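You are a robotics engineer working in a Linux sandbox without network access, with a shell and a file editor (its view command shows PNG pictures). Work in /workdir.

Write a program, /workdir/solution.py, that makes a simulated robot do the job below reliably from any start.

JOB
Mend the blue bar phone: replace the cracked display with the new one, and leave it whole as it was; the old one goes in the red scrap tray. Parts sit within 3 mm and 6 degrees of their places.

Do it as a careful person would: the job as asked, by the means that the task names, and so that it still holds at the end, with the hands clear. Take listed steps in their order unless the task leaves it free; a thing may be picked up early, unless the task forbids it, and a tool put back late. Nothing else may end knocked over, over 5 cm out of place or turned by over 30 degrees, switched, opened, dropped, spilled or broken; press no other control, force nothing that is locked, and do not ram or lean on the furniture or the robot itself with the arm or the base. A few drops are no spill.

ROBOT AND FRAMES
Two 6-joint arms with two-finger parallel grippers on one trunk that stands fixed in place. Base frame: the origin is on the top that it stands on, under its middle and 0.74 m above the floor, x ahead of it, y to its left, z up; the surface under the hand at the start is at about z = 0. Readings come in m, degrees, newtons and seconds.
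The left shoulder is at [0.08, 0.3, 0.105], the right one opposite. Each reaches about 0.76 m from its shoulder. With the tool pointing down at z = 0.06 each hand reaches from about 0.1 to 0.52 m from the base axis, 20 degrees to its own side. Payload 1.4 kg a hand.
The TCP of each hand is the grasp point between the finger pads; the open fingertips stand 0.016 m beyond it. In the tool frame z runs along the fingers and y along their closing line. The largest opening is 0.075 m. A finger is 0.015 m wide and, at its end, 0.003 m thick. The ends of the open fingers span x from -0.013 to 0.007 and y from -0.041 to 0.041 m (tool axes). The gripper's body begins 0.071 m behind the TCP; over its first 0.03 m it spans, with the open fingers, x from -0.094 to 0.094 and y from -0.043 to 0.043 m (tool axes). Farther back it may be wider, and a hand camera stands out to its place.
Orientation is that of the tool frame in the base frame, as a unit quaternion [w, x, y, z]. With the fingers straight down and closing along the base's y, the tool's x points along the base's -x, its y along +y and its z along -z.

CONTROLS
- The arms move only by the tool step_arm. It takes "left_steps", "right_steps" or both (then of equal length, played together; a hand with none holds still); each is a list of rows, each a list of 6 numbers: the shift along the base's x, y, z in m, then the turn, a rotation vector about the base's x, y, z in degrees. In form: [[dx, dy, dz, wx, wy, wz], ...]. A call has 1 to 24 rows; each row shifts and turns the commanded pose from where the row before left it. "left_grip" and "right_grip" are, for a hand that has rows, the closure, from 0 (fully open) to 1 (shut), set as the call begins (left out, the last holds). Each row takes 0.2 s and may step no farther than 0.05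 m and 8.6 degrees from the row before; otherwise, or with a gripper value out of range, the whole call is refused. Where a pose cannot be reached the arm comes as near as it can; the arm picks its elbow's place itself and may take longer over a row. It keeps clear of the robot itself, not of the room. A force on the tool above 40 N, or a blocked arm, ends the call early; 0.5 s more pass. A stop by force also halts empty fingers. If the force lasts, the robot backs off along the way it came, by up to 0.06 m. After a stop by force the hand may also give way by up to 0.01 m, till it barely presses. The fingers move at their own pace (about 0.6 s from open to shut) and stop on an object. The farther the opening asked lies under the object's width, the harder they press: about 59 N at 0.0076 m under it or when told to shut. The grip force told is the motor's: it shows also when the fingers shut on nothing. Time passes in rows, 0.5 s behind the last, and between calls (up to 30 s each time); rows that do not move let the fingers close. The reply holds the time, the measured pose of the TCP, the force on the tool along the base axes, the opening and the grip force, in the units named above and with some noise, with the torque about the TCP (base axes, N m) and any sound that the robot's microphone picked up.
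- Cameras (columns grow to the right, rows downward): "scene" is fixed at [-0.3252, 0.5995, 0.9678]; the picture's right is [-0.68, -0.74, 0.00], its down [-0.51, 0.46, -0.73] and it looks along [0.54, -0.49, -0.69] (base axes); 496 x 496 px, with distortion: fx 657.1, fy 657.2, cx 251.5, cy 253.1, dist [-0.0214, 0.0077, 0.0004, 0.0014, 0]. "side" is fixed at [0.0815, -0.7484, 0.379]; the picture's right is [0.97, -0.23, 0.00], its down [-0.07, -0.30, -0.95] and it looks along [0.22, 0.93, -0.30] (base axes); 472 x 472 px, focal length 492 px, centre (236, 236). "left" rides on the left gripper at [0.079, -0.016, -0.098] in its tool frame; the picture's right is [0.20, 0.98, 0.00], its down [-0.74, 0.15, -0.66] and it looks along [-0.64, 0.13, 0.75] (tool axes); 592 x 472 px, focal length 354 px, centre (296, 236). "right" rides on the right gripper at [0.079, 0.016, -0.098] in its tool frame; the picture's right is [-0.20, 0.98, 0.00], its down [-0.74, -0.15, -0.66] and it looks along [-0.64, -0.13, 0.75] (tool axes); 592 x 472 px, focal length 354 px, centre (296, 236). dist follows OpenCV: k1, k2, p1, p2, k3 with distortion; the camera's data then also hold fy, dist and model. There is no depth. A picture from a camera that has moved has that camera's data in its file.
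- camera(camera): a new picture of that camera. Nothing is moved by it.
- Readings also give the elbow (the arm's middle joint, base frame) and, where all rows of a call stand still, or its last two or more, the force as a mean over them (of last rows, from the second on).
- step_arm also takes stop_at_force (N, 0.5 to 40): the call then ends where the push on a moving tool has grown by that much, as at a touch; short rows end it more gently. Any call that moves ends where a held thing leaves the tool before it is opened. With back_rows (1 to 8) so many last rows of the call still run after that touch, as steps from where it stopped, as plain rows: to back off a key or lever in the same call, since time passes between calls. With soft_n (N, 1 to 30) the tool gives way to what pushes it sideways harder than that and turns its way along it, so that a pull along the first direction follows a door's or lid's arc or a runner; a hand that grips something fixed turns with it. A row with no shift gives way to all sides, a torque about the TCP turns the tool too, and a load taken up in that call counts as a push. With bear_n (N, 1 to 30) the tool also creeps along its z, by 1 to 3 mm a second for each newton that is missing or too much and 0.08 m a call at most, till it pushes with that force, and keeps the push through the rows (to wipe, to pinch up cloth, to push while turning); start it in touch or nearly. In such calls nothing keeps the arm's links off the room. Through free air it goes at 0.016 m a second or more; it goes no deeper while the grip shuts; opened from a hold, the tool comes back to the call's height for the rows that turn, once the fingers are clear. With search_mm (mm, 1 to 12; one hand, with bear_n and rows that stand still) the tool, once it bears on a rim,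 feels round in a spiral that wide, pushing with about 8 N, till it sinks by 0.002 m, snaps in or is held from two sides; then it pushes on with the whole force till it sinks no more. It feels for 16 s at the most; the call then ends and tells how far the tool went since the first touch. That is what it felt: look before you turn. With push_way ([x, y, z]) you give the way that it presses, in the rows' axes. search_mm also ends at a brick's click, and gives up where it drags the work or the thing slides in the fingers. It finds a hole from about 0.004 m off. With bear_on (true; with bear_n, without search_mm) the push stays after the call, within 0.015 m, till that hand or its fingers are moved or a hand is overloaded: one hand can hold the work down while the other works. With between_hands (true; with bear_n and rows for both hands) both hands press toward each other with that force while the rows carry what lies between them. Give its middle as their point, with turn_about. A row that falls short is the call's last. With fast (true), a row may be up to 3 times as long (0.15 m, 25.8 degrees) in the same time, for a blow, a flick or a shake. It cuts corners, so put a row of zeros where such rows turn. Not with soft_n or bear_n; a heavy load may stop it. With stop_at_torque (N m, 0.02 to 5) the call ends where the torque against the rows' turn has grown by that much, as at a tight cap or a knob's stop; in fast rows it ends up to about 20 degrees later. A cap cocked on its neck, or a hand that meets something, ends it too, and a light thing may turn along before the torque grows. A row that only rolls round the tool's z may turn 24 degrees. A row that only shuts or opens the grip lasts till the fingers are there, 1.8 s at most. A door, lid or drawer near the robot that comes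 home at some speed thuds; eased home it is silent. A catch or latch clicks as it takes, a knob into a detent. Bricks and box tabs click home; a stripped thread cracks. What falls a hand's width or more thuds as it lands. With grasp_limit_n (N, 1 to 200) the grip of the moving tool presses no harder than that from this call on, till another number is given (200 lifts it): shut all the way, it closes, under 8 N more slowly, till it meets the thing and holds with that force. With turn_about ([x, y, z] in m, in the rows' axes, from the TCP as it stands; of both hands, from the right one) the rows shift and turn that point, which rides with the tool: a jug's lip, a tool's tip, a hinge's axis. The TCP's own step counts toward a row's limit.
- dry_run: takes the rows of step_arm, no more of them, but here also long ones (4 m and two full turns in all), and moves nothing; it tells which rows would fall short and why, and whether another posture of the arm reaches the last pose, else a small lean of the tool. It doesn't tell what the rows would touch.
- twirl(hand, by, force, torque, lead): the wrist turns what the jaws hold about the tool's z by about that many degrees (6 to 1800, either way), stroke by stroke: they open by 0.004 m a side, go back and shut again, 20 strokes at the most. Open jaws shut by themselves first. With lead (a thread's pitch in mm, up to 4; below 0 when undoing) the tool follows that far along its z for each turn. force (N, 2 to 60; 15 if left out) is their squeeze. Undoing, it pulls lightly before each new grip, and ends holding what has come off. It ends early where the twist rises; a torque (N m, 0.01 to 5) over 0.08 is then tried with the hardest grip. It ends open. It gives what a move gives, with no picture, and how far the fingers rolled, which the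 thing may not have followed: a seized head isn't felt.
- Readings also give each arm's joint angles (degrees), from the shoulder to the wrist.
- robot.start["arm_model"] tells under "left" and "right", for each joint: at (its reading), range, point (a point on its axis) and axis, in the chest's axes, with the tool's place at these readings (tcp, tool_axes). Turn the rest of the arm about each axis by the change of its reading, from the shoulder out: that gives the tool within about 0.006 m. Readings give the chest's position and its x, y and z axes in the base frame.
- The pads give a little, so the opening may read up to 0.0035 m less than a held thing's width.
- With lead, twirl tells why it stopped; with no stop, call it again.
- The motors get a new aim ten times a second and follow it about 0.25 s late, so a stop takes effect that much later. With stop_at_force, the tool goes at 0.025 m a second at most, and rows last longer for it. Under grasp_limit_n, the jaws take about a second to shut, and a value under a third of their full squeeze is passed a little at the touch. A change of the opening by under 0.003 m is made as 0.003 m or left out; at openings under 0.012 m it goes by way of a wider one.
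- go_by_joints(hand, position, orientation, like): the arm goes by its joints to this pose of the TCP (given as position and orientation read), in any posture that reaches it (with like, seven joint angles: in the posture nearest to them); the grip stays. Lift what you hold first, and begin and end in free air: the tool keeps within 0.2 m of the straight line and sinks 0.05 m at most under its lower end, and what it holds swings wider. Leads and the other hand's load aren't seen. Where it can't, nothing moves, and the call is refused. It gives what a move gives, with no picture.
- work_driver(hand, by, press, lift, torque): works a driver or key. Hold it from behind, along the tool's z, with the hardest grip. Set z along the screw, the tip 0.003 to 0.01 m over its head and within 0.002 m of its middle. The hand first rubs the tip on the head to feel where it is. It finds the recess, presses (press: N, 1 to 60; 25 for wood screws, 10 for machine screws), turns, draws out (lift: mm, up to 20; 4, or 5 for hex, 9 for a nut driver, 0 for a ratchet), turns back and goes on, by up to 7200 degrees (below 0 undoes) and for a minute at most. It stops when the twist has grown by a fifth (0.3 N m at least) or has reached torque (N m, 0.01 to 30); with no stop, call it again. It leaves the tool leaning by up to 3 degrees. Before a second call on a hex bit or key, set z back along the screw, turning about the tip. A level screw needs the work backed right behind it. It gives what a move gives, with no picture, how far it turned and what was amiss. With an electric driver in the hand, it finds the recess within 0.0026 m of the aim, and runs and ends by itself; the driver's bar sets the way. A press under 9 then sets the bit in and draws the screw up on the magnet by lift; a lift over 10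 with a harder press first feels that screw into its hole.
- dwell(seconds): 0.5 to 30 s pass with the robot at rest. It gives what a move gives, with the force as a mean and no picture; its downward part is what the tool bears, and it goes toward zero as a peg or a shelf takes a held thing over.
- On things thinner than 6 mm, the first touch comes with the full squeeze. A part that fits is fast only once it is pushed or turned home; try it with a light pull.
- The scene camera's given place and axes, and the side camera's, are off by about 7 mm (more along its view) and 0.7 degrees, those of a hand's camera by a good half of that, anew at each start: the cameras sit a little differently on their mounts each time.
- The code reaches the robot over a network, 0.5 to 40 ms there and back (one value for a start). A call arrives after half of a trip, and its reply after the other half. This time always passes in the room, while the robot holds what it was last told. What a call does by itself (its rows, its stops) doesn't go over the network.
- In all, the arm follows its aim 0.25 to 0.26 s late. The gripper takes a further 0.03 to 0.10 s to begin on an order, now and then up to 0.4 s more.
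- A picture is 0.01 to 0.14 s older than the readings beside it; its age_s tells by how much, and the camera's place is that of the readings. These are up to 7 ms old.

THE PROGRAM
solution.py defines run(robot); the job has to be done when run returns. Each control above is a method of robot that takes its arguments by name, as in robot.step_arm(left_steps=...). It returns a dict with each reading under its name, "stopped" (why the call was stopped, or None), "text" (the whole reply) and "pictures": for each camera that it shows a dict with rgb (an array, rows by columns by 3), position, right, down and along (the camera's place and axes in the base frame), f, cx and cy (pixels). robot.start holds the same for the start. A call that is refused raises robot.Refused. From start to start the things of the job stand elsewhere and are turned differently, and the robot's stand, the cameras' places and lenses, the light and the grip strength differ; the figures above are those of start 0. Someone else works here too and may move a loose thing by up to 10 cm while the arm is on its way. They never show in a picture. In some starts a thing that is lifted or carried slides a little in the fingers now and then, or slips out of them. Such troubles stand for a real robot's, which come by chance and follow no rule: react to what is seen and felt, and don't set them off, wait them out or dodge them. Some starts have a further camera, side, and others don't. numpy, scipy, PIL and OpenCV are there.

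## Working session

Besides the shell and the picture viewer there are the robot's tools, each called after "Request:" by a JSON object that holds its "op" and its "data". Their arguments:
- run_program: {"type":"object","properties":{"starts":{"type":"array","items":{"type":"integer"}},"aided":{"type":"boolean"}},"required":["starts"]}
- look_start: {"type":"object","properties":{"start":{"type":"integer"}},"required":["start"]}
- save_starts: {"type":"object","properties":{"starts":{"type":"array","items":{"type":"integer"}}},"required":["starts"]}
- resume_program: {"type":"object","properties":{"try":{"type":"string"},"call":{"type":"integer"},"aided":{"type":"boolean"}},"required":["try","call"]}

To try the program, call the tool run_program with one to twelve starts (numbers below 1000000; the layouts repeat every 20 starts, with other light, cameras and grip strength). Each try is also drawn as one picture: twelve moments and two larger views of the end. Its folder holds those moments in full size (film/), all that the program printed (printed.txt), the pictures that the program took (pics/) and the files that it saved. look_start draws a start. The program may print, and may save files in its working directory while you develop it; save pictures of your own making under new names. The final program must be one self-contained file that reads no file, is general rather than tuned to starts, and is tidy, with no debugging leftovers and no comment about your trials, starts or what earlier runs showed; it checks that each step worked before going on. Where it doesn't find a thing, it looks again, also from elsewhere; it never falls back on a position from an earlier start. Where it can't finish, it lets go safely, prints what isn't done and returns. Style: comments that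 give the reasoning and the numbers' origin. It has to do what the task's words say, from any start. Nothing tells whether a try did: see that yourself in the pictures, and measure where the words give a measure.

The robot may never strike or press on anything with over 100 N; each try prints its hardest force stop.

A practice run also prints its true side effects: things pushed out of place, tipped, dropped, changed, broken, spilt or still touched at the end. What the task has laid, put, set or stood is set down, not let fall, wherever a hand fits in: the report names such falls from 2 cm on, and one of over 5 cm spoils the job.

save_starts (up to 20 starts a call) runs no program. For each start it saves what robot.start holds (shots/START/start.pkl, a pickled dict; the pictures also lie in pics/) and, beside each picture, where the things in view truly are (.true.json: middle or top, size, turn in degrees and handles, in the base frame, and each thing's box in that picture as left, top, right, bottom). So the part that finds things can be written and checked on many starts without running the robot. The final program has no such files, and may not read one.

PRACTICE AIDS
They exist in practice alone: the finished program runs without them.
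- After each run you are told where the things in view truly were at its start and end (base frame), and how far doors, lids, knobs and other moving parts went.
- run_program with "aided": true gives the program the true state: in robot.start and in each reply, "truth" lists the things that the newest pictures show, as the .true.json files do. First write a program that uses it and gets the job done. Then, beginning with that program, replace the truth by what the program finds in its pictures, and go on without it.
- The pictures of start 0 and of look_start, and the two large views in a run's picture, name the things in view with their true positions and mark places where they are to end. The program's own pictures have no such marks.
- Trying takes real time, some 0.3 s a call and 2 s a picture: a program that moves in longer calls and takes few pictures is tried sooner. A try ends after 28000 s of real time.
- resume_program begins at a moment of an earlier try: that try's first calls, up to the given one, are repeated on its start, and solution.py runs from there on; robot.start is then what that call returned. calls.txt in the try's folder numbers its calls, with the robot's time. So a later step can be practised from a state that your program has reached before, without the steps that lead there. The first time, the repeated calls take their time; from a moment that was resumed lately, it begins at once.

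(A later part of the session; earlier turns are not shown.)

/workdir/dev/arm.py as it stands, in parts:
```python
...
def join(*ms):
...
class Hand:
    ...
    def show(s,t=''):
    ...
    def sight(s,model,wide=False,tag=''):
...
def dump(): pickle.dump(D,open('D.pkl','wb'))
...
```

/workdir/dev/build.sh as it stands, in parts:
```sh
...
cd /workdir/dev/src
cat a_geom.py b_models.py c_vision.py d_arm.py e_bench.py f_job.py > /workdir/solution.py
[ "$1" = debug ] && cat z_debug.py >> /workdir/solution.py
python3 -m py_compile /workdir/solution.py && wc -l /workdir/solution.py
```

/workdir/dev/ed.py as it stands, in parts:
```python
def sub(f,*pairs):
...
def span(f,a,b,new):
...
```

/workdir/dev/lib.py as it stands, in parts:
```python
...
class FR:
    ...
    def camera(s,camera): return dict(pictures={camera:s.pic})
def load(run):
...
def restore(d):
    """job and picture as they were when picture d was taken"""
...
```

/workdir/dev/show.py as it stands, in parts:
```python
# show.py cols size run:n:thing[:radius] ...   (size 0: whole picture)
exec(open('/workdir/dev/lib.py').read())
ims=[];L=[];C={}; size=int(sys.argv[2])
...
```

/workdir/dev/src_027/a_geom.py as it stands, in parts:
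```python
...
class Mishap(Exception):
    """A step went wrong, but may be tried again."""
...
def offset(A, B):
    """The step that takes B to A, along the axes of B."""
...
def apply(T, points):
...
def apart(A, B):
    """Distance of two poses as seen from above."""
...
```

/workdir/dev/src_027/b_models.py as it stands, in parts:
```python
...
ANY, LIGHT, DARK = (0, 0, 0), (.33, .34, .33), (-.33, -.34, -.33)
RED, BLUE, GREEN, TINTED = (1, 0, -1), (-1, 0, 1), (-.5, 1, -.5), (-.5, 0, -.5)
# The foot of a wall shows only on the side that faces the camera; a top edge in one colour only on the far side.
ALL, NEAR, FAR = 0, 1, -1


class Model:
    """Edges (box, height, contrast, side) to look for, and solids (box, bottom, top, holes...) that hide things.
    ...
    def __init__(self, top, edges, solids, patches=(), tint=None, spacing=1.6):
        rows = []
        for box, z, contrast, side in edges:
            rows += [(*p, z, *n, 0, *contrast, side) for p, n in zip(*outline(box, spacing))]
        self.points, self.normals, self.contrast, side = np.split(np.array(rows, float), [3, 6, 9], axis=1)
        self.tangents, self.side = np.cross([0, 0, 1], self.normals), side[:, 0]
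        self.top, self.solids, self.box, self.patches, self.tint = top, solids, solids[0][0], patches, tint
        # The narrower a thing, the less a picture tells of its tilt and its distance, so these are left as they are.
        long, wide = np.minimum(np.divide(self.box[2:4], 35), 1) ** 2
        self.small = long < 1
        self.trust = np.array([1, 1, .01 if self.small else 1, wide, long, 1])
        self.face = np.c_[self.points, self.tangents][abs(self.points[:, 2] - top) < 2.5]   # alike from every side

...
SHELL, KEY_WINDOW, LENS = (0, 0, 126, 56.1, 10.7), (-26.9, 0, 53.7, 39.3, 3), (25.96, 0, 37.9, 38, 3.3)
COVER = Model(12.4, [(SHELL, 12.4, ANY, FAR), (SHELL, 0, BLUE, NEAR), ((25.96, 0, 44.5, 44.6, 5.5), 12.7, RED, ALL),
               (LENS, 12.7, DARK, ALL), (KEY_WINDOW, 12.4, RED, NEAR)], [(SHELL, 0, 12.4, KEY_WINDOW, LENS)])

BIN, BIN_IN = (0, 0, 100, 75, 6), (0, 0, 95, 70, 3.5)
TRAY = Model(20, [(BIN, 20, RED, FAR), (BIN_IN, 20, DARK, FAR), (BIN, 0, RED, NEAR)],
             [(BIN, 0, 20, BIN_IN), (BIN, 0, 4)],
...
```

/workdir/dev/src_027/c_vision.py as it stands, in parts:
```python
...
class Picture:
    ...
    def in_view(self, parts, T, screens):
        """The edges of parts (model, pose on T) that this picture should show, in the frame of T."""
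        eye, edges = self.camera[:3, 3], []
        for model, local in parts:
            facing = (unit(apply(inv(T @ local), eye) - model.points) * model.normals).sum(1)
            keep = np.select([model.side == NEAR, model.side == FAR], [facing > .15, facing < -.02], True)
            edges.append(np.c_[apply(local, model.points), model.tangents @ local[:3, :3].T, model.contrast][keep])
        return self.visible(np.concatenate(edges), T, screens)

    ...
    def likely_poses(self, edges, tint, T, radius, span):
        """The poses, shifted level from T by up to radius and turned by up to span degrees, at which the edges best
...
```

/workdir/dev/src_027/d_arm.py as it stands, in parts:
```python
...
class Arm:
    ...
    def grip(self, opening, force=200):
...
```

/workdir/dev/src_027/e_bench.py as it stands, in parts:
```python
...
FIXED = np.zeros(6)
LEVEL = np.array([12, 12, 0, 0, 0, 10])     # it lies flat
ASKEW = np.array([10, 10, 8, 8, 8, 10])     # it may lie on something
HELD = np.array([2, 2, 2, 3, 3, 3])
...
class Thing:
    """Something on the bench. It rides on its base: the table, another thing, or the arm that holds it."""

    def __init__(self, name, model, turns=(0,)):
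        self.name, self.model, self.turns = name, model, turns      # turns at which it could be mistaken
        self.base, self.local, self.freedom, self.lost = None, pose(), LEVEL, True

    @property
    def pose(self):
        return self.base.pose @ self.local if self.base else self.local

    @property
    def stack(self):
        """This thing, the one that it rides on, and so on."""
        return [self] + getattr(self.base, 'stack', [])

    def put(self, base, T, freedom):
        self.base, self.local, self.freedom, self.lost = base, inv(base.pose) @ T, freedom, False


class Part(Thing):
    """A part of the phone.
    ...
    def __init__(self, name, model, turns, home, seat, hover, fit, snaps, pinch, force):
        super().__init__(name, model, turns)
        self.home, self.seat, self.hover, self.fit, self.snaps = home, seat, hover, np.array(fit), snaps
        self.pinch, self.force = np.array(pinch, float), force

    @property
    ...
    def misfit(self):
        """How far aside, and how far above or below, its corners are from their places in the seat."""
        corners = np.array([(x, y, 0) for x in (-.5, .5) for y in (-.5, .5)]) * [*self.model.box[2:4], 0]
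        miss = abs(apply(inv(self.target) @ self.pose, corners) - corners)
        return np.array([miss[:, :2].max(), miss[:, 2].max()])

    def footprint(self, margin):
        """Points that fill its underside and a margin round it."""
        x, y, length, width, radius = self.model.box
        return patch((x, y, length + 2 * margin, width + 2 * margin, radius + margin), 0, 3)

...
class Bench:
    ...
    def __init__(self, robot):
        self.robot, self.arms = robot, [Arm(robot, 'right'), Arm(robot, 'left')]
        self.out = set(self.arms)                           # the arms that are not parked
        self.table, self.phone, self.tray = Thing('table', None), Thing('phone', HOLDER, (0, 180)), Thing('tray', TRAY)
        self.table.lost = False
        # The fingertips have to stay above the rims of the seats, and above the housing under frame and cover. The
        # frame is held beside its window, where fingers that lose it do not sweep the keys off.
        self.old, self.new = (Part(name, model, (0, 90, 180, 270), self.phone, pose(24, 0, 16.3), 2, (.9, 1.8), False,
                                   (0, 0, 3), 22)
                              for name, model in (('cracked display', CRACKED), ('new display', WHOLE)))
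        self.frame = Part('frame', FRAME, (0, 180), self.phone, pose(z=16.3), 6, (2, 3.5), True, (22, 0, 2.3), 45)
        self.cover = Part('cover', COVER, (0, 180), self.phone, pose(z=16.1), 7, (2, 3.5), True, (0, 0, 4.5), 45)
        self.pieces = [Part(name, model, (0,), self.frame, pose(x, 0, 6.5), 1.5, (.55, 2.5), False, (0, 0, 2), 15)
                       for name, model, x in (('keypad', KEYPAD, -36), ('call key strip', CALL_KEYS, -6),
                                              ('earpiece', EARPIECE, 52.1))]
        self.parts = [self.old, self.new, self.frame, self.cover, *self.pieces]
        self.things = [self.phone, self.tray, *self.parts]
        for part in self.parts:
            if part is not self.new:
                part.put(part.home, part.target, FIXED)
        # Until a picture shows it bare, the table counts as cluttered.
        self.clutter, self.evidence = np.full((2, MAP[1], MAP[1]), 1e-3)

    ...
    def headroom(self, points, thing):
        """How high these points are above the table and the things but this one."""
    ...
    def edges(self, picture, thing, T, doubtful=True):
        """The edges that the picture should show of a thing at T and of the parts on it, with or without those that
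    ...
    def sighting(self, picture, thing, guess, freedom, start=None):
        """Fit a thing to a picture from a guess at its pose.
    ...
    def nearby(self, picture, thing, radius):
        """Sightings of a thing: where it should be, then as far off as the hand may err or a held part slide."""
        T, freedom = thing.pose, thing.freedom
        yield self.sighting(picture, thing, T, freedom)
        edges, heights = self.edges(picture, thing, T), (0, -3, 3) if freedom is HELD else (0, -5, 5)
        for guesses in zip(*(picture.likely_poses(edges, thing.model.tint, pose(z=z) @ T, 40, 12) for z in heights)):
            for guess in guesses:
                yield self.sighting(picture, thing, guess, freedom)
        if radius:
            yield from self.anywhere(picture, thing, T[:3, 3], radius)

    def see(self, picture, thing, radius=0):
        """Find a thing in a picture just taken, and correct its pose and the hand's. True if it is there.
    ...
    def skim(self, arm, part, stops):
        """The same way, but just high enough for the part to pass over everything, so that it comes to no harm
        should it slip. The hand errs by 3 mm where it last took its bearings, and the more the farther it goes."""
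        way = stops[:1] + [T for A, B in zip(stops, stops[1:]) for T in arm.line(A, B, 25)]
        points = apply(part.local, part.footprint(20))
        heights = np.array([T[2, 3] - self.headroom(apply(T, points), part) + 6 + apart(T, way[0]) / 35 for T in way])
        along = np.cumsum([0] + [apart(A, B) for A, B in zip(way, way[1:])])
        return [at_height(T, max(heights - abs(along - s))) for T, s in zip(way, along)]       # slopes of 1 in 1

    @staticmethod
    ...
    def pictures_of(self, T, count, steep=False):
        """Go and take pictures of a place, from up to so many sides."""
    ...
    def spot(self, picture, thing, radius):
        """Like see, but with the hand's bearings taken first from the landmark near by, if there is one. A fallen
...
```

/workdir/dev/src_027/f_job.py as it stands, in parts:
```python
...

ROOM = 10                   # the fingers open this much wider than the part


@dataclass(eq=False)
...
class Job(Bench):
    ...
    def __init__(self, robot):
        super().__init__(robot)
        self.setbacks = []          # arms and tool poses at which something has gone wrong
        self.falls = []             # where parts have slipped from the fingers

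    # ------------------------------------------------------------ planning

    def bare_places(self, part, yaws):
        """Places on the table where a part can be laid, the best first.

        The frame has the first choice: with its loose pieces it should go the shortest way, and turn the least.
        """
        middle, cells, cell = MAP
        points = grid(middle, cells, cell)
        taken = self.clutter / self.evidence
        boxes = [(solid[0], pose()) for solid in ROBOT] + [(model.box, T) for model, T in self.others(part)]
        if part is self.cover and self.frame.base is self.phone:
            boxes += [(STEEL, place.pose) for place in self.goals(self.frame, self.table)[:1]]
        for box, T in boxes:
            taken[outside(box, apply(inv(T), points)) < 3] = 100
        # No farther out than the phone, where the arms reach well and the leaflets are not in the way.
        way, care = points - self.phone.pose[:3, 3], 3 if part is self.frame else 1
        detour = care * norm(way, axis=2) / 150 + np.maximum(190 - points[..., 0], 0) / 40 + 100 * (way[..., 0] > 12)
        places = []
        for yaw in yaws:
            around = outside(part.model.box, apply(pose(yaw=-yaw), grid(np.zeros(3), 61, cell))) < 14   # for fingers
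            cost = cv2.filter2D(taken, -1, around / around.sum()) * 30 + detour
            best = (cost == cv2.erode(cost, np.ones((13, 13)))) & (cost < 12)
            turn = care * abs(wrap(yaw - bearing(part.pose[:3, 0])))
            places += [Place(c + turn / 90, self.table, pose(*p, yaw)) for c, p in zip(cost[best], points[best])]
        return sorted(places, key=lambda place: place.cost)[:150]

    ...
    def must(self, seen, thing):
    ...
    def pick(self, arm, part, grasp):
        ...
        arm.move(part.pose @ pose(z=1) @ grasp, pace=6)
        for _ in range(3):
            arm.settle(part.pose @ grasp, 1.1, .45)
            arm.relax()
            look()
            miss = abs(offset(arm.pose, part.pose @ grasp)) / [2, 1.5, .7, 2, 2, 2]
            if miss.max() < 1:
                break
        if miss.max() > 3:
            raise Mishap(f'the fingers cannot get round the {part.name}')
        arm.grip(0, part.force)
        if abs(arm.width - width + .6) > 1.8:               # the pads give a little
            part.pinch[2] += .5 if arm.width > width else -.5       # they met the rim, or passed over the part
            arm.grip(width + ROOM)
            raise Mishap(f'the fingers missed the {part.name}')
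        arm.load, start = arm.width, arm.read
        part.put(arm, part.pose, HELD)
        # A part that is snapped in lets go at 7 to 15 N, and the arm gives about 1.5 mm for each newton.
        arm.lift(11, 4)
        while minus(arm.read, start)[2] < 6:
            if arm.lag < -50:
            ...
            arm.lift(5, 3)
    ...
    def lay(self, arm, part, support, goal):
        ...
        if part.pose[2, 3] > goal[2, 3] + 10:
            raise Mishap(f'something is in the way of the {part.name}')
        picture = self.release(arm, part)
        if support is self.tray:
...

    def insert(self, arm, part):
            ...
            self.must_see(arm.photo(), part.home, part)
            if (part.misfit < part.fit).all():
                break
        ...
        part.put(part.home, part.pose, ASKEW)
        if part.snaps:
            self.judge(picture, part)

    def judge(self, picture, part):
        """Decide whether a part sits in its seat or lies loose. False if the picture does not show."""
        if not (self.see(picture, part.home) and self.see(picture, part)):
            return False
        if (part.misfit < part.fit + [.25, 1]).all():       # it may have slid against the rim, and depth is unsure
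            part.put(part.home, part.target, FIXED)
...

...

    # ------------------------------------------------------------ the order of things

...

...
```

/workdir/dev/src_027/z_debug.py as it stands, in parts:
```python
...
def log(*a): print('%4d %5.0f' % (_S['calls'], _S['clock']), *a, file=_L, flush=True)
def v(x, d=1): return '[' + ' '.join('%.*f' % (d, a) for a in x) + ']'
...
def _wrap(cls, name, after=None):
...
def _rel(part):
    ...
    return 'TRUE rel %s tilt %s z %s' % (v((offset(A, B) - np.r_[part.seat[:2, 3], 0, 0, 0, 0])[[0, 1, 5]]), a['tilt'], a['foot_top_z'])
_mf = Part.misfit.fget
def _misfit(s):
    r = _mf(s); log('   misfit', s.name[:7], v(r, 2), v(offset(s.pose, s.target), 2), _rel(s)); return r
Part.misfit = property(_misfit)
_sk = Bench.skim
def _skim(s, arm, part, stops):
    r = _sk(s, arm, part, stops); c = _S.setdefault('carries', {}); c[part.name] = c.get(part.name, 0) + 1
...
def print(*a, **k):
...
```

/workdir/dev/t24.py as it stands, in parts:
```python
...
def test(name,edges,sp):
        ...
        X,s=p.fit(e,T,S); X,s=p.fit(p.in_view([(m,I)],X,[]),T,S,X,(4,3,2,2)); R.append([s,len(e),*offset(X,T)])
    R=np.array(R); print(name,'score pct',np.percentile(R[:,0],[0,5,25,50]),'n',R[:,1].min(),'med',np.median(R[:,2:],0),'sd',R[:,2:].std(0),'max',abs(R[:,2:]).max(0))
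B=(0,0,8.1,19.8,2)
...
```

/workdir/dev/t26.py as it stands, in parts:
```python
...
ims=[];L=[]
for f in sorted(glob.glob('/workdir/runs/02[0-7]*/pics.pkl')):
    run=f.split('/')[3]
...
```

Request:
{"op": "resume_program", "data": {"try": "027_start19", "call": 378, "aided": true}}

```text
start 19: the program ran to its end; ended at 867 s after 264 calls; force stops 0; side effects: none; picture: runs/032_start19/film.png
truly, at the start (base frame, m): new display middle [0.263, 0.101, 0.003], turned 112.0 degrees; call key strip middle [0.25, -0.08, 0.026], turned -90.0 degrees; number keypad middle [0.22, -0.08, 0.026], turned -90.0 degrees; rear housing middle [0.256, -0.08, 0.014], turned -90.0 degrees; steel inner frame middle [0.256, -0.08, 0.02], turned -90.0 degrees; blue front cover middle [0.256, -0.08, 0.023], turned -90.0 degrees; cracked display middle [0.28, -0.08, 0.019], turned -90.0 degrees; scrap tray top [0.276, 0.221, 0.004], turned -93.0 degrees; red scrap tray middle [0.276, 0.221, 0.01], turned -93.0 degrees; bar phone leaflet middle [0.474, 0.185, 0.133], turned -92.0 degrees; screen press leaflet middle [0.519, -0.495, 0.133], turned -90.0 degrees; red pressure plate middle [0.351, -0.52, 0.017], turned 0.0 degrees; gold phone body middle [0.196, -0.48, 0.004], turned -90.0 degrees; new white screen middle [0.196, -0.57, 0.015], turned -90.0 degrees
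truly, at the end (base frame, m): new display middle [0.28, -0.08, 0.019], turned -90.0 degrees; earpiece middle [0.265, 0.045, 0.01], turned -86.0 degrees; call key strip middle [0.207, 0.039, 0.01], turned -95.0 degrees; number keypad middle [0.178, 0.041, 0.01], turned -94.0 degrees; rear housing middle [0.256, -0.08, 0.014], turned -90.0 degrees; steel inner frame middle [0.213, 0.038, 0.004], turned -95.0 degrees; blue front cover middle [0.263, -0.186, 0.006], turned -90.0 degrees; cracked display middle [0.277, 0.223, 0.007], turned -93.0 degrees; scrap tray top [0.276, 0.221, 0.004], turned -93.0 degrees; red scrap tray middle [0.276, 0.221, 0.01], turned -93.0 degrees; bar phone leaflet middle [0.474, 0.185, 0.133], turned -92.0 degrees
[55.1, 54.0, 52.9, 52.1, 52.1, 51.0, 51.0, 50.2]
tap.7 [0, 0, 0, 0, 1, 1, 1, 0]
[54.3, 53.2, 51.3, 51.0, 50.2]
tap1.4 [0, 0, 0, 0, 0, 3, 3, 3]
[50.8, 50.2]
slow [3, 4, 4, 3, 4, 4, 5, 6]
```

View /workdir/runs/032_start19/m.png

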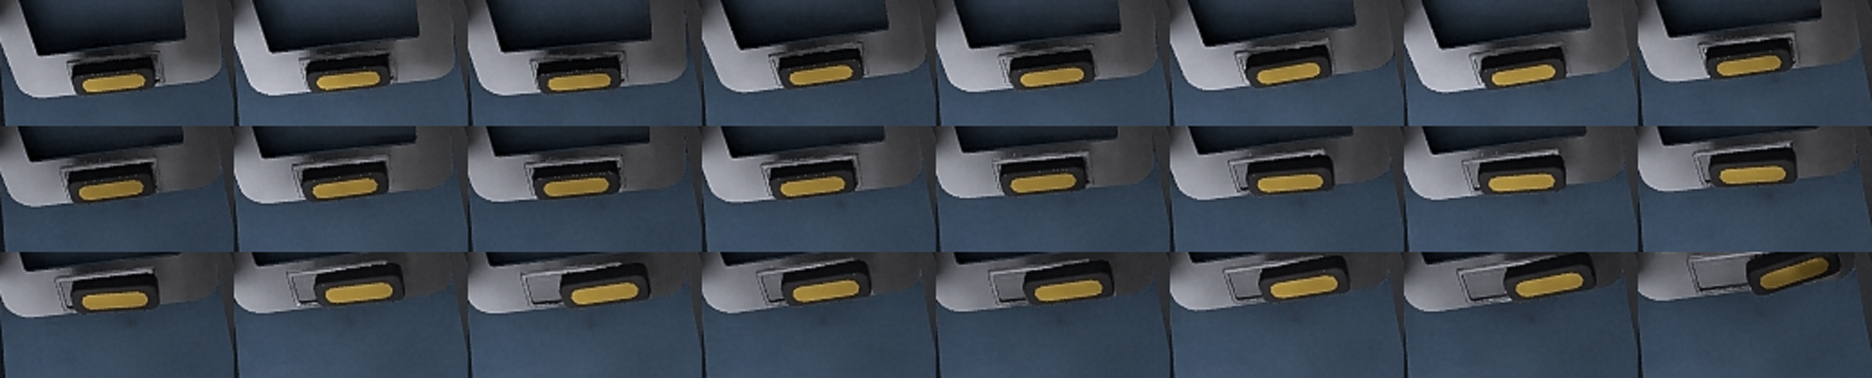

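```bash
cd /workdir; cat > solution.py <<'E'
import numpy as np, cv2
def run(robot):
    Z=[[0]*6]; out=[]; ims=[]
    def t():
        r = robot.camera(camera='right'); im=r['pictures']['right']['rgb']; 
        y=(im[...,:2].min(-1)>1.3*im[...,2].astype(float)+10); y[:200]=0; y[:,:220]=0; y[:,430:]=0; v,u=(int(np.median(a)) for a in np.nonzero(y))
        ims.append(im[v-25:v+15,u-40:u+40]); T={x['name']:x for x in r['truth']}
        out.append(T['earpiece']['tilt']); return T['steel inner frame']['centre'], r
    def g(w,n=1,lim=200):
        r=robot.step_arm(right_steps=Z*n, right_grip=1-w/75, grasp_limit_n=lim); return r
    for name,dx,lim in (('-20',-42,45),('0',20,45),('0 slow',0,4)):
      out.clear(); robot.step_arm(right_steps=[[dx/4000,-dx/38000,0,0,0,0]]*4+Z*2); a=[]
      for k,(dy,dw) in enumerate(((0,0),(.002,1.5),(-.0035,0),(.0035,-2),(-.0035,2),(.0015,-2),(-.002,-1),(.002,1.5))):
        robot.step_arm(right_steps=[[0,dy,0,0,0,dw]]+Z*2)
        r=g(0,5,lim)
        if lim<45: r=g(0,3,45)
        c,_=t(); g(61.4); t(); a.append((round(c[0]*1000),round(r['right_position'][0]*1000,1)))
      print(name,out,a[::7])
    cv2.imwrite('m.png',cv2.resize(np.vstack([np.hstack(ims[i:i+8]) for i in range(0,48,8)])[...,::-1],None,fx=2.5,fy=2.5,interpolation=cv2.INTER_CUBIC))
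E
```

```text
(no output)
```

Request:
{"op": "resume_program", "data": {"try": "027_start19", "call": 378, "aided": true}}

```text
start 19: the program ran to its end; ended at 722 s after 131 calls; force stops 0; side effects: none; picture: runs/033_start19/film.png
truly, at the start (base frame, m): new display middle [0.263, 0.101, 0.003], turned 112.0 degrees; call key strip middle [0.25, -0.08, 0.026], turned -90.0 degrees; number keypad middle [0.22, -0.08, 0.026], turned -90.0 degrees; rear housing middle [0.256, -0.08, 0.014], turned -90.0 degrees; steel inner frame middle [0.256, -0.08, 0.02], turned -90.0 degrees; blue front cover middle [0.256, -0.08, 0.023], turned -90.0 degrees; cracked display middle [0.28, -0.08, 0.019], turned -90.0 degrees; scrap tray top [0.276, 0.221, 0.004], turned -93.0 degrees; red scrap tray middle [0.276, 0.221, 0.01], turned -93.0 degrees; bar phone leaflet middle [0.474, 0.185, 0.133], turned -92.0 degrees; screen press leaflet middle [0.519, -0.495, 0.133], turned -90.0 degrees; red pressure plate middle [0.351, -0.52, 0.017], turned 0.0 degrees; gold phone body middle [0.196, -0.48, 0.004], turned -90.0 degrees; new white screen middle [0.196, -0.57, 0.015], turned -90.0 degrees
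truly, at the end (base frame, m): new display middle [0.28, -0.08, 0.019], turned -90.0 degrees; earpiece middle [0.269, 0.03, 0.009], turned -96.0 degrees; call key strip middle [0.211, 0.036, 0.01], turned -97.0 degrees; number keypad middle [0.182, 0.04, 0.01], turned -96.0 degrees; rear housing middle [0.256, -0.08, 0.014], turned -90.0 degrees; steel inner frame middle [0.217, 0.035, 0.004], turned -97.0 degrees; blue front cover middle [0.263, -0.186, 0.006], turned -90.0 degrees; cracked display middle [0.277, 0.223, 0.007], turned -93.0 degrees; scrap tray top [0.276, 0.221, 0.004], turned -93.0 degrees; red scrap tray middle [0.276, 0.221, 0.01], turned -93.0 degrees; bar phone leaflet middle [0.474, 0.185, 0.133], turned -92.0 degrees
-20 [0, 0, 3, 0, 0, 0, 0, 0, 0, 0, 0, 0, 0, 0, 0, 0] [(221, 204.9), (220, 200.9)]
0 [0, 0, 0, 0, 0, 0, 0, 0, 0, 0, 0, 0, 3, 3, 0, 0] [(221, 220.7), (220, 221.9)]
0 slow [0, 0, 3, 3, 3, 3, 2, 1, 0, 0, 0, 0, 2, 0, 0, 0] [(220, 221.7), (217, 221.8)]
```

View /workdir/runs/033_start19/m.png

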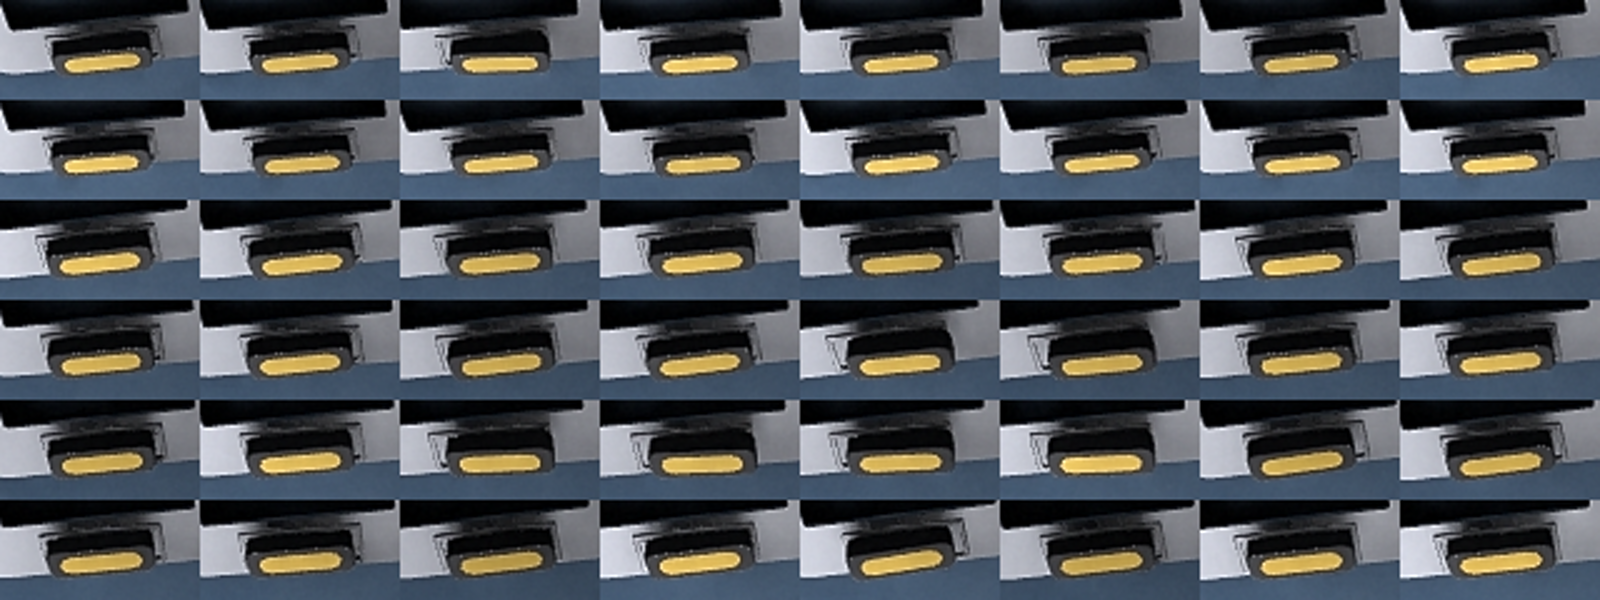

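```bash
cd /workdir; cat > solution.py <<'E'
import numpy as np, cv2
def run(robot):
    Z=[[0]*6]; out=[]; rng=np.random.default_rng(1)
    def t():
        r = robot.camera(camera='right'); T={x['name']:x for x in r['truth']}
        out.append('%d%s'%(T['earpiece']['tilt'], ''.join(c for c,n in (('k','number keypad'),('s','call key strip')) if T[n]['tilt']))); return T['steel inner frame']['centre'], r
    def g(w,n=1,lim=200):
        r=robot.step_arm(right_steps=Z*n, right_grip=1-w/75, grasp_limit_n=lim); return r
    for name,dx,lim in (('-32',-50,45),('-20',12,45),('-10',10,45),('-10 20N',0,20)):
      out.clear(); robot.step_arm(right_steps=[[dx/4000,-dx/38000,0,0,0,0]]*4+Z*2); a=[]
      for k in range(16):
        s=(-1)**k
        robot.step_arm(right_steps=[[0,s*rng.uniform(.001,.0025),0,0,0,(-1)**(k//2)*rng.uniform(.3,1)]]+Z*2)
        r=g(0,5,lim)
        if lim<45: r=g(0,3,45)
        c,_=t(); g(61.4); a.append((round(c[0]*1000),round(r['right_position'][0]*1000,1)))
      print(name,' '.join(out),a[::15])
E
```

```text
(no output)
```

Request:
{"op": "resume_program", "data": {"try": "027_start19", "call": 378, "aided": true}}

```text
start 19: the program ran to its end; ended at 896 s after 276 calls; force stops 0; side effects: none; picture: runs/034_start19/film.png
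truly, at the start (base frame, m): new display middle [0.263, 0.101, 0.003], turned 112.0 degrees; call key strip middle [0.25, -0.08, 0.026], turned -90.0 degrees; number keypad middle [0.22, -0.08, 0.026], turned -90.0 degrees; rear housing middle [0.256, -0.08, 0.014], turned -90.0 degrees; steel inner frame middle [0.256, -0.08, 0.02], turned -90.0 degrees; blue front cover middle [0.256, -0.08, 0.023], turned -90.0 degrees; cracked display middle [0.28, -0.08, 0.019], turned -90.0 degrees; scrap tray top [0.276, 0.221, 0.004], turned -93.0 degrees; red scrap tray middle [0.276, 0.221, 0.01], turned -93.0 degrees; bar phone leaflet middle [0.474, 0.185, 0.133], turned -92.0 degrees; screen press leaflet middle [0.519, -0.495, 0.133], turned -90.0 degrees; red pressure plate middle [0.351, -0.52, 0.017], turned 0.0 degrees; gold phone body middle [0.196, -0.48, 0.004], turned -90.0 degrees; new white screen middle [0.196, -0.57, 0.015], turned -90.0 degrees
truly, at the end (base frame, m): new display middle [0.28, -0.08, 0.019], turned -90.0 degrees; earpiece middle [0.273, 0.03, 0.009], turned -95.0 degrees; call key strip middle [0.216, 0.035, 0.01], turned -95.0 degrees; number keypad middle [0.186, 0.038, 0.01], turned -95.0 degrees; rear housing middle [0.256, -0.08, 0.014], turned -90.0 degrees; steel inner frame middle [0.222, 0.035, 0.004], turned -96.0 degrees; blue front cover middle [0.263, -0.186, 0.006], turned -90.0 degrees; cracked display middle [0.277, 0.223, 0.007], turned -93.0 degrees; scrap tray top [0.276, 0.221, 0.004], turned -93.0 degrees; red scrap tray middle [0.276, 0.221, 0.01], turned -93.0 degrees; bar phone leaflet middle [0.474, 0.185, 0.133], turned -92.0 degrees
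-32 0 0 0 0s 0ks 0 0 0 0 0ks 0s 0s 0s 0s 0s 0s [(221, 195.6), (223, 194.6)]
-20 0s 0ks 0s 1s 0 0ks 1 0 1ks 0 0 0 0ks 0 0 0 [(224, 205.7), (225, 206.2)]
-10 0 0 0 0 0 0 0ks 3k 3k 3 0k 0 1ks 0 0 0 [(225, 214.4), (223, 215.4)]
-10 20N 0 0 0 0 0 0 0 0 0 0 0 0 0 0 0 0 [(223, 215.1), (222, 215.4)]
```

```bash
cd /workdir; python3 - <<'E'
s=open('solution.py').read()
s=s.replace("(('-32',-50,45),('-20',12,45),('-10',10,45),('-10 20N',0,20))","(('-8 20N',-27,20),('-8 12N',0,12),('0 20N',8,20),('12 20N',12,20),('22 20N',10,20))").replace('default_rng(1)','default_rng(2)')
open('solution.py','w').write(s)
E
```

```text
(no output)
```

Request:
{"op": "resume_program", "data": {"try": "027_start19", "call": 378, "aided": true}}

```text
start 19: the program ran to its end; ended at 1055 s after 405 calls; force stops 0; side effects: none; picture: runs/035_start19/film.png
truly, at the start (base frame, m): new display middle [0.263, 0.101, 0.003], turned 112.0 degrees; call key strip middle [0.25, -0.08, 0.026], turned -90.0 degrees; number keypad middle [0.22, -0.08, 0.026], turned -90.0 degrees; rear housing middle [0.256, -0.08, 0.014], turned -90.0 degrees; steel inner frame middle [0.256, -0.08, 0.02], turned -90.0 degrees; blue front cover middle [0.256, -0.08, 0.023], turned -90.0 degrees; cracked display middle [0.28, -0.08, 0.019], turned -90.0 degrees; scrap tray top [0.276, 0.221, 0.004], turned -93.0 degrees; red scrap tray middle [0.276, 0.221, 0.01], turned -93.0 degrees; bar phone leaflet middle [0.474, 0.185, 0.133], turned -92.0 degrees; screen press leaflet middle [0.519, -0.495, 0.133], turned -90.0 degrees; red pressure plate middle [0.351, -0.52, 0.017], turned 0.0 degrees; gold phone body middle [0.196, -0.48, 0.004], turned -90.0 degrees; new white screen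 middle [0.196, -0.57, 0.015], turned -90.0 degrees
truly, at the end (base frame, m): new display middle [0.28, -0.08, 0.019], turned -90.0 degrees; earpiece middle [0.255, 0.024, 0.009], turned -99.0 degrees; call key strip middle [0.198, 0.033, 0.01], turned -100.0 degrees; number keypad middle [0.169, 0.037, 0.01], turned -99.0 degrees; rear housing middle [0.256, -0.08, 0.014], turned -90.0 degrees; steel inner frame middle [0.204, 0.032, 0.004], turned -98.0 degrees; blue front cover middle [0.263, -0.186, 0.006], turned -90.0 degrees; cracked display middle [0.277, 0.223, 0.007], turned -93.0 degrees; scrap tray top [0.276, 0.221, 0.004], turned -93.0 degrees; red scrap tray middle [0.276, 0.221, 0.01], turned -93.0 degrees; bar phone leaflet middle [0.474, 0.185, 0.133], turned -92.0 degrees
-8 20N 0k 0 0 0 0 0 0 0 0 0 1 0 0 3 3 3 [(221, 216.7), (219, 216.7)]
-8 12N 0 0 0 0 0 0 0 0 1 0 0 0 0 0 1 0 [(219, 216.3), (219, 216.6)]
0 20N 0 0 0 0 0 0 0 0 2 3 3 0 3 3 3 3 [(219, 222.9), (215, 223.7)]
12 20N 4 3 0 3 3 3 3 3 0 0 0 0 0 0 0 0 [(215, 236.1), (209, 235.8)]
22 20N 0 0 0 0 0 0 0 0 0 1s 0 3 1 2 0 1 [(209, 245.3), (204, 245.8)]
```

```bash
cd /workdir/dev; grep -v 'reaches\|route str\|would fall\|nudge\|relax\|settle' /workdir/runs/027_start23/log.txt | grep -B3 -A28 '#47 see' | cut -c1-170 | head -60; python3 show.py 2 0 027s23:47:tray:130 027s23:48
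```

```text
 213   384    plan left grasp(0 2 18.8 y-90 t9.2) -> tray (234 335 4.0 y142 t0.0)
 213   384 lay  left cracked display tray (234 335 4.0 y142 t0.0)
 213   384    skim [23 23 24 24 25 25 26 26 18 11 11 11 11 11 11 11 12 12 12 12 12 13 13 13 13 14 14 14 15 15 15 15 15 15 15 15 16 22 29 36 36 36 36 37 37 37 37 38 38 38 
 218   402    #47 see cracked ok 0.87/0.76/25 in hand [-0.9 -0.2 -19.0 7.3 7.5 89.5]
 218   402    #47 see tray NO 0.53/0.51/29 (234 335 0.0 y-68 t0.0) derr [0.0 0.0 0.0 0.0 0.0 0.0] true(231 332 0 y25 t0)
 218   402 MISHAP the tray is not where it was
 219   402    plan left grasp(0 2 18.9 y-90 t9.5) -> table (325 131 0.0 y111 t0.0)
 219   402 lay  left cracked display table (325 131 0.0 y111 t0.0)
 219   402    skim [6 7 7 7 8 8 8 9 9 9 9 10 10 10 10 11 11 11 12 12 12 12 12 18 19]
 222   411    #48 see cracked ok 0.93/0.55/25 in hand [-1.2 -0.2 -18.9 6.7 7.2 89.2]
 224   414    touch_down lag 12.4 f [-0.9 0.3 7.7] miss [0.0 -0.5 16.4 -0.4 -0.6 -0.1]
 224   414 MISHAP something is in the way of the cracked display
 225   414    plan left grasp(0 2 18.9 y-89 t8.9) -> table (283 122 0.0 y111 t0.0)
 225   414 lay  left cracked display table (283 122 0.0 y111 t0.0)
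 225   414    skim [12 17 13 13 14]
 227   416    #49 see cracked ok 0.96/0.00/1 in hand [-1.1 -0.1 -18.9 6.0 5.8 89.4]
 229   418    touch_down lag 12.2 f [-2.0 1.5 7.2] miss [4.8 -0.4 16.2 -0.5 -0.8 0.2]
 229   418 MISHAP something is in the way of the cracked display
 230   418    plan left grasp(0 1 18.9 y-90 t7.6) -> table (358 134 0.0 y112 t0.0)
 230   418 lay  left cracked display table (358 134 0.0 y112 t0.0)
 230   418    skim [12 12 7 6 7 7 14 14]
 232   420    #50 see cracked ok 0.97/0.00/1 in hand [-0.7 -0.1 -18.7 2.4 0.4 89.6]
 235   423    touch_down lag 12.7 f [-4.0 0.8 6.5] miss [-1.7 0.6 14.7 0.1 1.0 -0.1]
 235   423 MISHAP something is in the way of the cracked display
 236   423    plan left grasp(0 -0 18.7 y-90 t2.2) -> table (358 131 0.0 y81 t0.0)
 236   423 lay  left cracked display table (358 131 0.0 y81 t0.0)
 236   423    skim [12 12 11 12 13 12]
 238   425    #51 see cracked ok 0.95/0.00/1 in hand [-0.6 -0.1 -18.5 1.4 -0.7 89.8]
 241   428    touch_down lag 12.3 f [-1.8 -0.6 6.2] miss [-2.5 2.2 14.3 0.5 0.6 -0.2]
 241   428 MISHAP something is in the way of the cracked display
 242   428    plan left grasp(1 -0 18.5 y-90 t1.4) -> table (271 113 0.0 y51 t0.0)
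 242   428 lay  left cracked display table (271 113 0.0 y51 t0.0)
 242   428    skim [13 13 14 8 9 9 9 9 10 15 15]
```

View /tmp/m.png

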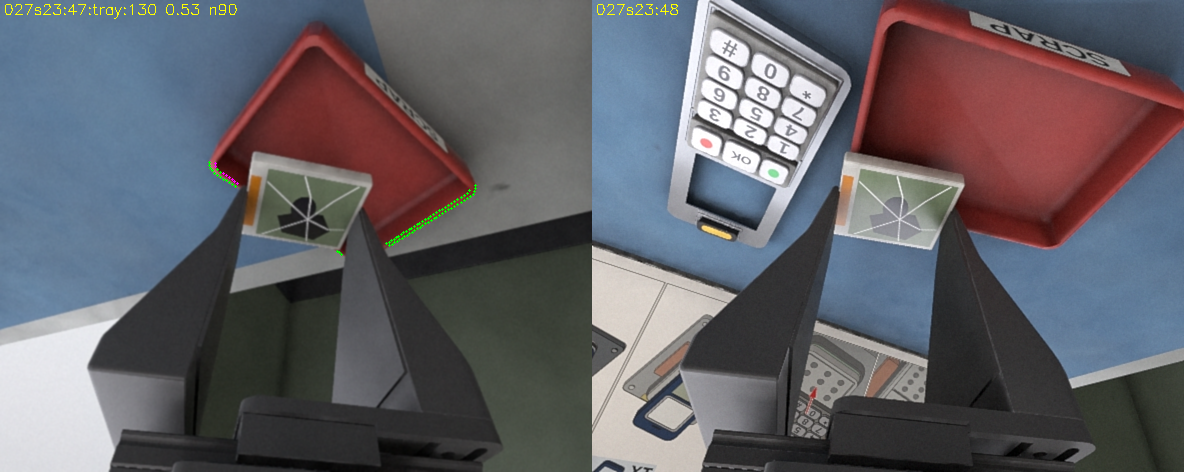

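```bash
cd /workdir/dev; cat > /tmp/e1.py <<'E'
exec(open('/workdir/dev/ed.py').read())
sub('b_models.py',
"""# The foot of a wall shows only on the side that faces the camera; a top edge in one colour only on the far side.
ALL, NEAR, FAR = 0, 1, -1
""",
"""# The foot of a wall shows only on the side that faces the camera, that of a low wall only if it does so well; a top
# edge in one colour shows only on the far side. These are the limits for the cosine of the wall to the line of sight.
ALL, NEAR, NEAR_TALL, FAR = 0, .15, .001, -.02
""",
"(BIN, 0, RED, NEAR)]", "(BIN, 0, RED, NEAR_TALL)]",
"""        long, wide = np.minimum(np.divide(self.box[2:4], 35), 1) ** 2
        self.small = long < 1
""",
"""        long, wide = np.minimum(np.divide(self.box[2:4], 35), 1) ** 2
        self.small = self.box[2] < 40
""",
"""COVER = Model(12.4, [(SHELL, 12.4, ANY, FAR), (SHELL, 0, BLUE, NEAR), ((25.96, 0, 44.5, 44.6, 5.5), 12.7, RED, ALL),
               (LENS, 12.7, DARK, ALL), (KEY_WINDOW, 12.4, RED, NEAR)], [(SHELL, 0, 12.4, KEY_WINDOW, LENS)])
""",
"""COVER = Model(12.4, [(SHELL, 12.4, ANY, FAR), (SHELL, 0, BLUE, NEAR), ((25.96, 0, 44.5, 44.6, 5.5), 12.7, RED, ALL),
                     (LENS, 12.7, DARK, ALL), (KEY_WINDOW, 12.4, RED, NEAR)], [(SHELL, 0, 12.4, KEY_WINDOW, LENS)])
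""")
sub('c_vision.py',
"keep = np.select([model.side == NEAR, model.side == FAR], [facing > .15, facing < -.02], True)",
"keep = (facing - model.side) * model.side >= 0")
sub('e_bench.py',
"""    @property
    def misfit(self):
        \"\"\"How far aside, and how far above or below, its corners are from their places in the seat.\"\"\"
""",
"""    def misfit(self, T):
        \"\"\"How far aside, and how far above or below, its corners at T are from their places in the seat.\"\"\"
""",
"miss = abs(apply(inv(self.target) @ self.pose, corners) - corners)", "miss = abs(apply(inv(self.target) @ T, corners) - corners)",
"""        # The fingertips have to stay above the rims of the seats, and above the housing under frame and cover. The
        # frame is held beside its window, where fingers that lose it do not sweep the keys off.
""",
"""        # The fingertips have to stay above the rims of the seats, and above the housing under frame and cover. The
        # frame is held at its centre of mass, where the closing fingers jolt its loose pieces the least.
""",
"(22, 0, 2.3), 45)", "(-8, 0, 2.3), 45)",
"False, (0, 0, 2), 15)", "False, (0, 0, 2.5), 15)",
"""        edges, heights = self.edges(picture, thing, T), (0, -3, 3) if freedom is HELD else (0, -5, 5)
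        for guesses in zip(*(picture.likely_poses(edges, thing.model.tint, pose(z=z) @ T, 40, 12) for z in heights)):
""",
"""        edges = self.edges(picture, thing, T)
        depth = 3 if freedom is HELD else min(5, picture.doubt[2] + freedom[2] * thing.model.trust[2])
        starts = [pose(z=z) @ T for z in (0, -depth, depth)]
        for guesses in zip(*(picture.likely_poses(edges, thing.model.tint, start, 40, 12) for start in starts)):
""",
"""        points = apply(part.local, part.footprint(20))
        heights = np.array([T[2, 3] - self.headroom(apply(T, points), part) + 6 + apart(T, way[0]) / 35 for T in way])
""",
"""        points = apply(part.local, part.footprint(20))
        unseen = max(thing.model.top * thing.lost for thing in self.things)     # what is lost may be anywhere
        heights = np.array([T[2, 3] - min(self.headroom(P, part), P[:, 2].min() - unseen) + 6 + apart(T, way[0]) / 35
                            for T in way for P in [apply(T, points)]])
""")
sub('f_job.py',
"""        self.falls = []             # where parts have slipped from the fingers
""",
"""        self.falls = []             # where parts have slipped from the fingers
        self.blocked = []           # where a part could not be set down
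""",
"""        if part is self.cover and self.frame.base is self.phone:
""",
"""        boxes += [(SHELL, T) for T in self.blocked]
        if part is self.cover and self.frame.base is self.phone:
""",
"""        if miss.max() > 3:
            raise Mishap(f'the fingers cannot get round the {part.name}')
        arm.grip(0, part.force)
""",
"""        if miss.max() > 4:
            raise Mishap(f'the fingers cannot get round the {part.name}')
        arm.grip(0, LIGHT_GRIP)
""",
"""        arm.load, start = arm.width, arm.read
""",
"""        arm.grip(0, part.force)
        arm.load, start = arm.width, arm.read
""",
"""        if abs(arm.width - width + .6) > 1.8:               # the pads give a little
            part.pinch[2] += .5 if arm.width > width else -.5       # they met the rim, or passed over the part
""",
"""        if abs(arm.width - width + .4) > 1.8:               # the pads give a little
            part.retry(.5 if arm.width > width else -.5)    # they met the rim, or passed over the part
""",
"""ROOM = 10                   # the fingers open this much wider than the part
""",
"""ROOM = 10                   # the fingers open this much wider than the part
LIGHT_GRIP = 15             # they meet it with this force, so that it is not jolted more than need be
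""",
"""            raise Mishap(f'something is in the way of the {part.name}')
""",
"""            self.blocked.append(goal)
            raise Mishap(f'something is in the way of the {part.name}')
""",
"if (part.misfit < part.fit).all():", "if (part.misfit(part.pose) < part.fit).all():",
"""        if part.snaps:
            self.judge(picture, part)

""",
"""        if part.snaps:
            self.judge(picture, part)
        if part is self.frame:      # on its way a piece may have hopped onto its rim, and the cover would hide that
            for piece in (piece for piece in self.pieces if piece.base is part):
                piece.freedom = ASKEW
                self.confirm(picture, piece)

""")
span('f_job.py', "    def judge(self", "    # ------------------------------------------------------------ the order", '''    def confirm(self, picture, part):
        """Take a part as seated, if it is plainly seen to lie flat in its seat."""
        flat = self.sighting(picture, part, part.target, LEVEL)
        if flat.score > .78 and (part.misfit(flat.true) < part.fit + PLAY).all():
            part.put(part.home, part.target, FIXED)
        return part.freedom is FIXED

    def judge(self, picture, part):
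        """Decide whether a part sits in its seat or lies loose. False if the picture does not show."""
        if not self.see(picture, part.home):
            return False
        if not self.confirm(picture, part):
            if not self.spot(picture, part, 0):
                return False
            seated = (part.misfit(part.pose) < part.fit + PLAY).all()
            part.put(*((part.home, part.target, FIXED) if seated else (self.table, part.pose, part.freedom)))
        return True

    def check(self, part):
        """Judge a part from above; from the side, lying on the rim is hard to tell from lying a little aside."""
        pictures = itertools.chain(self.pictures_of(part.pose, 2, steep=True), self.pictures_of(part.pose, 2))
        self.must(any(self.judge(picture, part) for picture in pictures), part)

''')
sub('f_job.py', """LIGHT_GRIP = 15 """, """PLAY = (.5, 1)              # once let go, a part may slide against its rim, and its height is less sure
LIGHT_GRIP = 15 """)
sub('e_bench.py',
"""        self.pinch, self.force = np.array(pinch, float), force
""",
"""        self.pinch, self.force, self.best_pinch = np.array(pinch, float), force, pinch[2]
""",
"""    def footprint(self, margin):
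""",
"""    def retry(self, rise):
        \"\"\"After a miss, aim the next grip a little higher or lower, but not ever farther.\"\"\"
        self.pinch[2] = np.clip(self.pinch[2] + rise, self.best_pinch - 1, self.best_pinch + 1)

    def footprint(self, margin):
""")
sub('z_debug.py', """_mf = Part.misfit.fget
def _misfit(s):
    r = _mf(s); log('   misfit', s.name[:7], v(r, 2), v(offset(s.pose, s.target), 2), _rel(s)); return r
Part.misfit = property(_misfit)
""", """_mf = Part.misfit
def _misfit(s, T):
    r = _mf(s, T); log('   misfit', s.name[:7], v(r, 2), v(offset(T, s.target), 2), _rel(s)); return r
Part.misfit = _misfit
_wrap(Job, 'confirm', lambda r, j, p, part: '#%d %s %s score %.2f' % (p.n, part.name, r, _S['fits'][-1].score))
""")
E
python3 /tmp/e1.py; ./build.sh; python3 show.py 2 0 027s23:47:tray:130
cat > t27.py <<'E'
# flat-fit statistics on stored pictures, for parts that are truly seated
exec(open('/workdir/dev/lib.py').read())
from multiprocessing import Pool
def one(run):
    out=[]; D=load(run)
    for n,d in D.items():
        if d['side']=='scene': continue
        S=d['state']
        if S['phone'][3]: continue
        j,p,B=restore(d)
        tool=p.arm.pose
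        if j.held or S['cover'][1]=='phone': continue
        if apart(tool,j.frame.pose)<90 and tool[2,3]<130 and not j.frame.lost and j.frame.freedom is not ASKEW or (j.frame.base is j.phone and apart(tool,j.frame.pose)<90):
            if j.frame.freedom is ASKEW: j.frame.put(j.phone,j.frame.target,FIXED)
            for q in j.pieces: q.put(j.frame,q.target,ASKEW)
            if not j.see(p,j.phone if j.frame.base is j.phone else j.frame): continue
            for q in j.pieces:
                f=j.sighting(p,q,q.target,LEVEL); out.append((run,n,q.name,f.score,q.misfit(f.true)[0],*offset(f.true,q.target)[[0,1,5]],tool[2,3]-j.frame.pose[2,3],j.frame.base.name))
        elif j.new.base is j.phone and apart(tool,j.new.pose)<90:
            q=j.new; q.put(j.phone,q.target,ASKEW)
            if not j.see(p,j.phone): continue
            f=j.sighting(p,q,q.target,LEVEL); out.append((run,n,q.name,f.score,q.misfit(f.true)[0],*offset(f.true,q.target)[[0,1,5]],tool[2,3],'phone'))
    return out
runs=[f.split('/')[3] for f in sorted(glob.glob('/workdir/runs/02[0-7]*/pics.pkl'))]
with Pool(2) as P: R=sum(P.map(one,runs),[])
pickle.dump(R,open('/tmp/t27.pkl','wb'))
for name in('keypad','call key strip','earpiece','new display'):
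  for base in ('phone','table'):
    A=np.array([r[3:9] for r in R if r[2]==name and r[9]==base])
    if not len(A): continue
    ok=A[:,0]>.78
    print(name,base,len(A),'score pct',np.percentile(A[:,0],[5,20,50]).round(2).tolist(),'ok',ok.sum(),'misfit',np.percentile(A[ok,1],[50,80,95,100]).round(2).tolist(),'mean',A[ok,2:5].mean(0).round(2).tolist(),'sd',A[ok,2:5].std(0).round(2).tolist())
E
time python3 t27.py
```

```text
1385 /workdir/solution.py
keypad phone 178 score pct [0.97, 0.99, 1.0] ok 173 misfit [0.38, 0.47, 0.61, 1.98] mean [-0.13, 0.02, 0.12] sd [0.23, 0.35, 0.26]
keypad table 296 score pct [0.0, 0.84, 0.99] ok 240 misfit [0.63, 0.81, 1.05, 3.47] mean [0.19, -0.28, 0.07] sd [0.47, 0.42, 0.28]
call key strip phone 178 score pct [0.82, 0.91, 0.94] ok 172 misfit [0.17, 0.28, 0.66, 4.47] mean [0.03, -0.03, 0.02] sd [0.29, 0.24, 0.44]
call key strip table 296 score pct [0.0, 0.61, 0.88] ok 192 misfit [0.49, 0.8, 1.01, 2.8] mean [0.03, -0.06, 0.05] sd [0.5, 0.36, 0.44]
earpiece phone 178 score pct [0.0, 0.74, 0.92] ok 132 misfit [0.31, 0.72, 0.89, 2.23] mean [-0.24, 0.0, -0.13] sd [0.38, 0.15, 0.78]
earpiece table 296 score pct [0.04, 0.75, 0.89] ok 223 misfit [0.49, 0.65, 0.77, 1.63] mean [-0.08, -0.1, 0.23] sd [0.32, 0.35, 0.72]
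new display phone 32 score pct [0.0, 0.05, 0.75] ok 14 misfit [0.49, 0.81, 1.03, 1.12] mean [0.04, -0.06, 0.11] sd [0.37, 0.4, 0.49]
real	2m34.492s
user	4m52.986s
sys	0m0.847s
```

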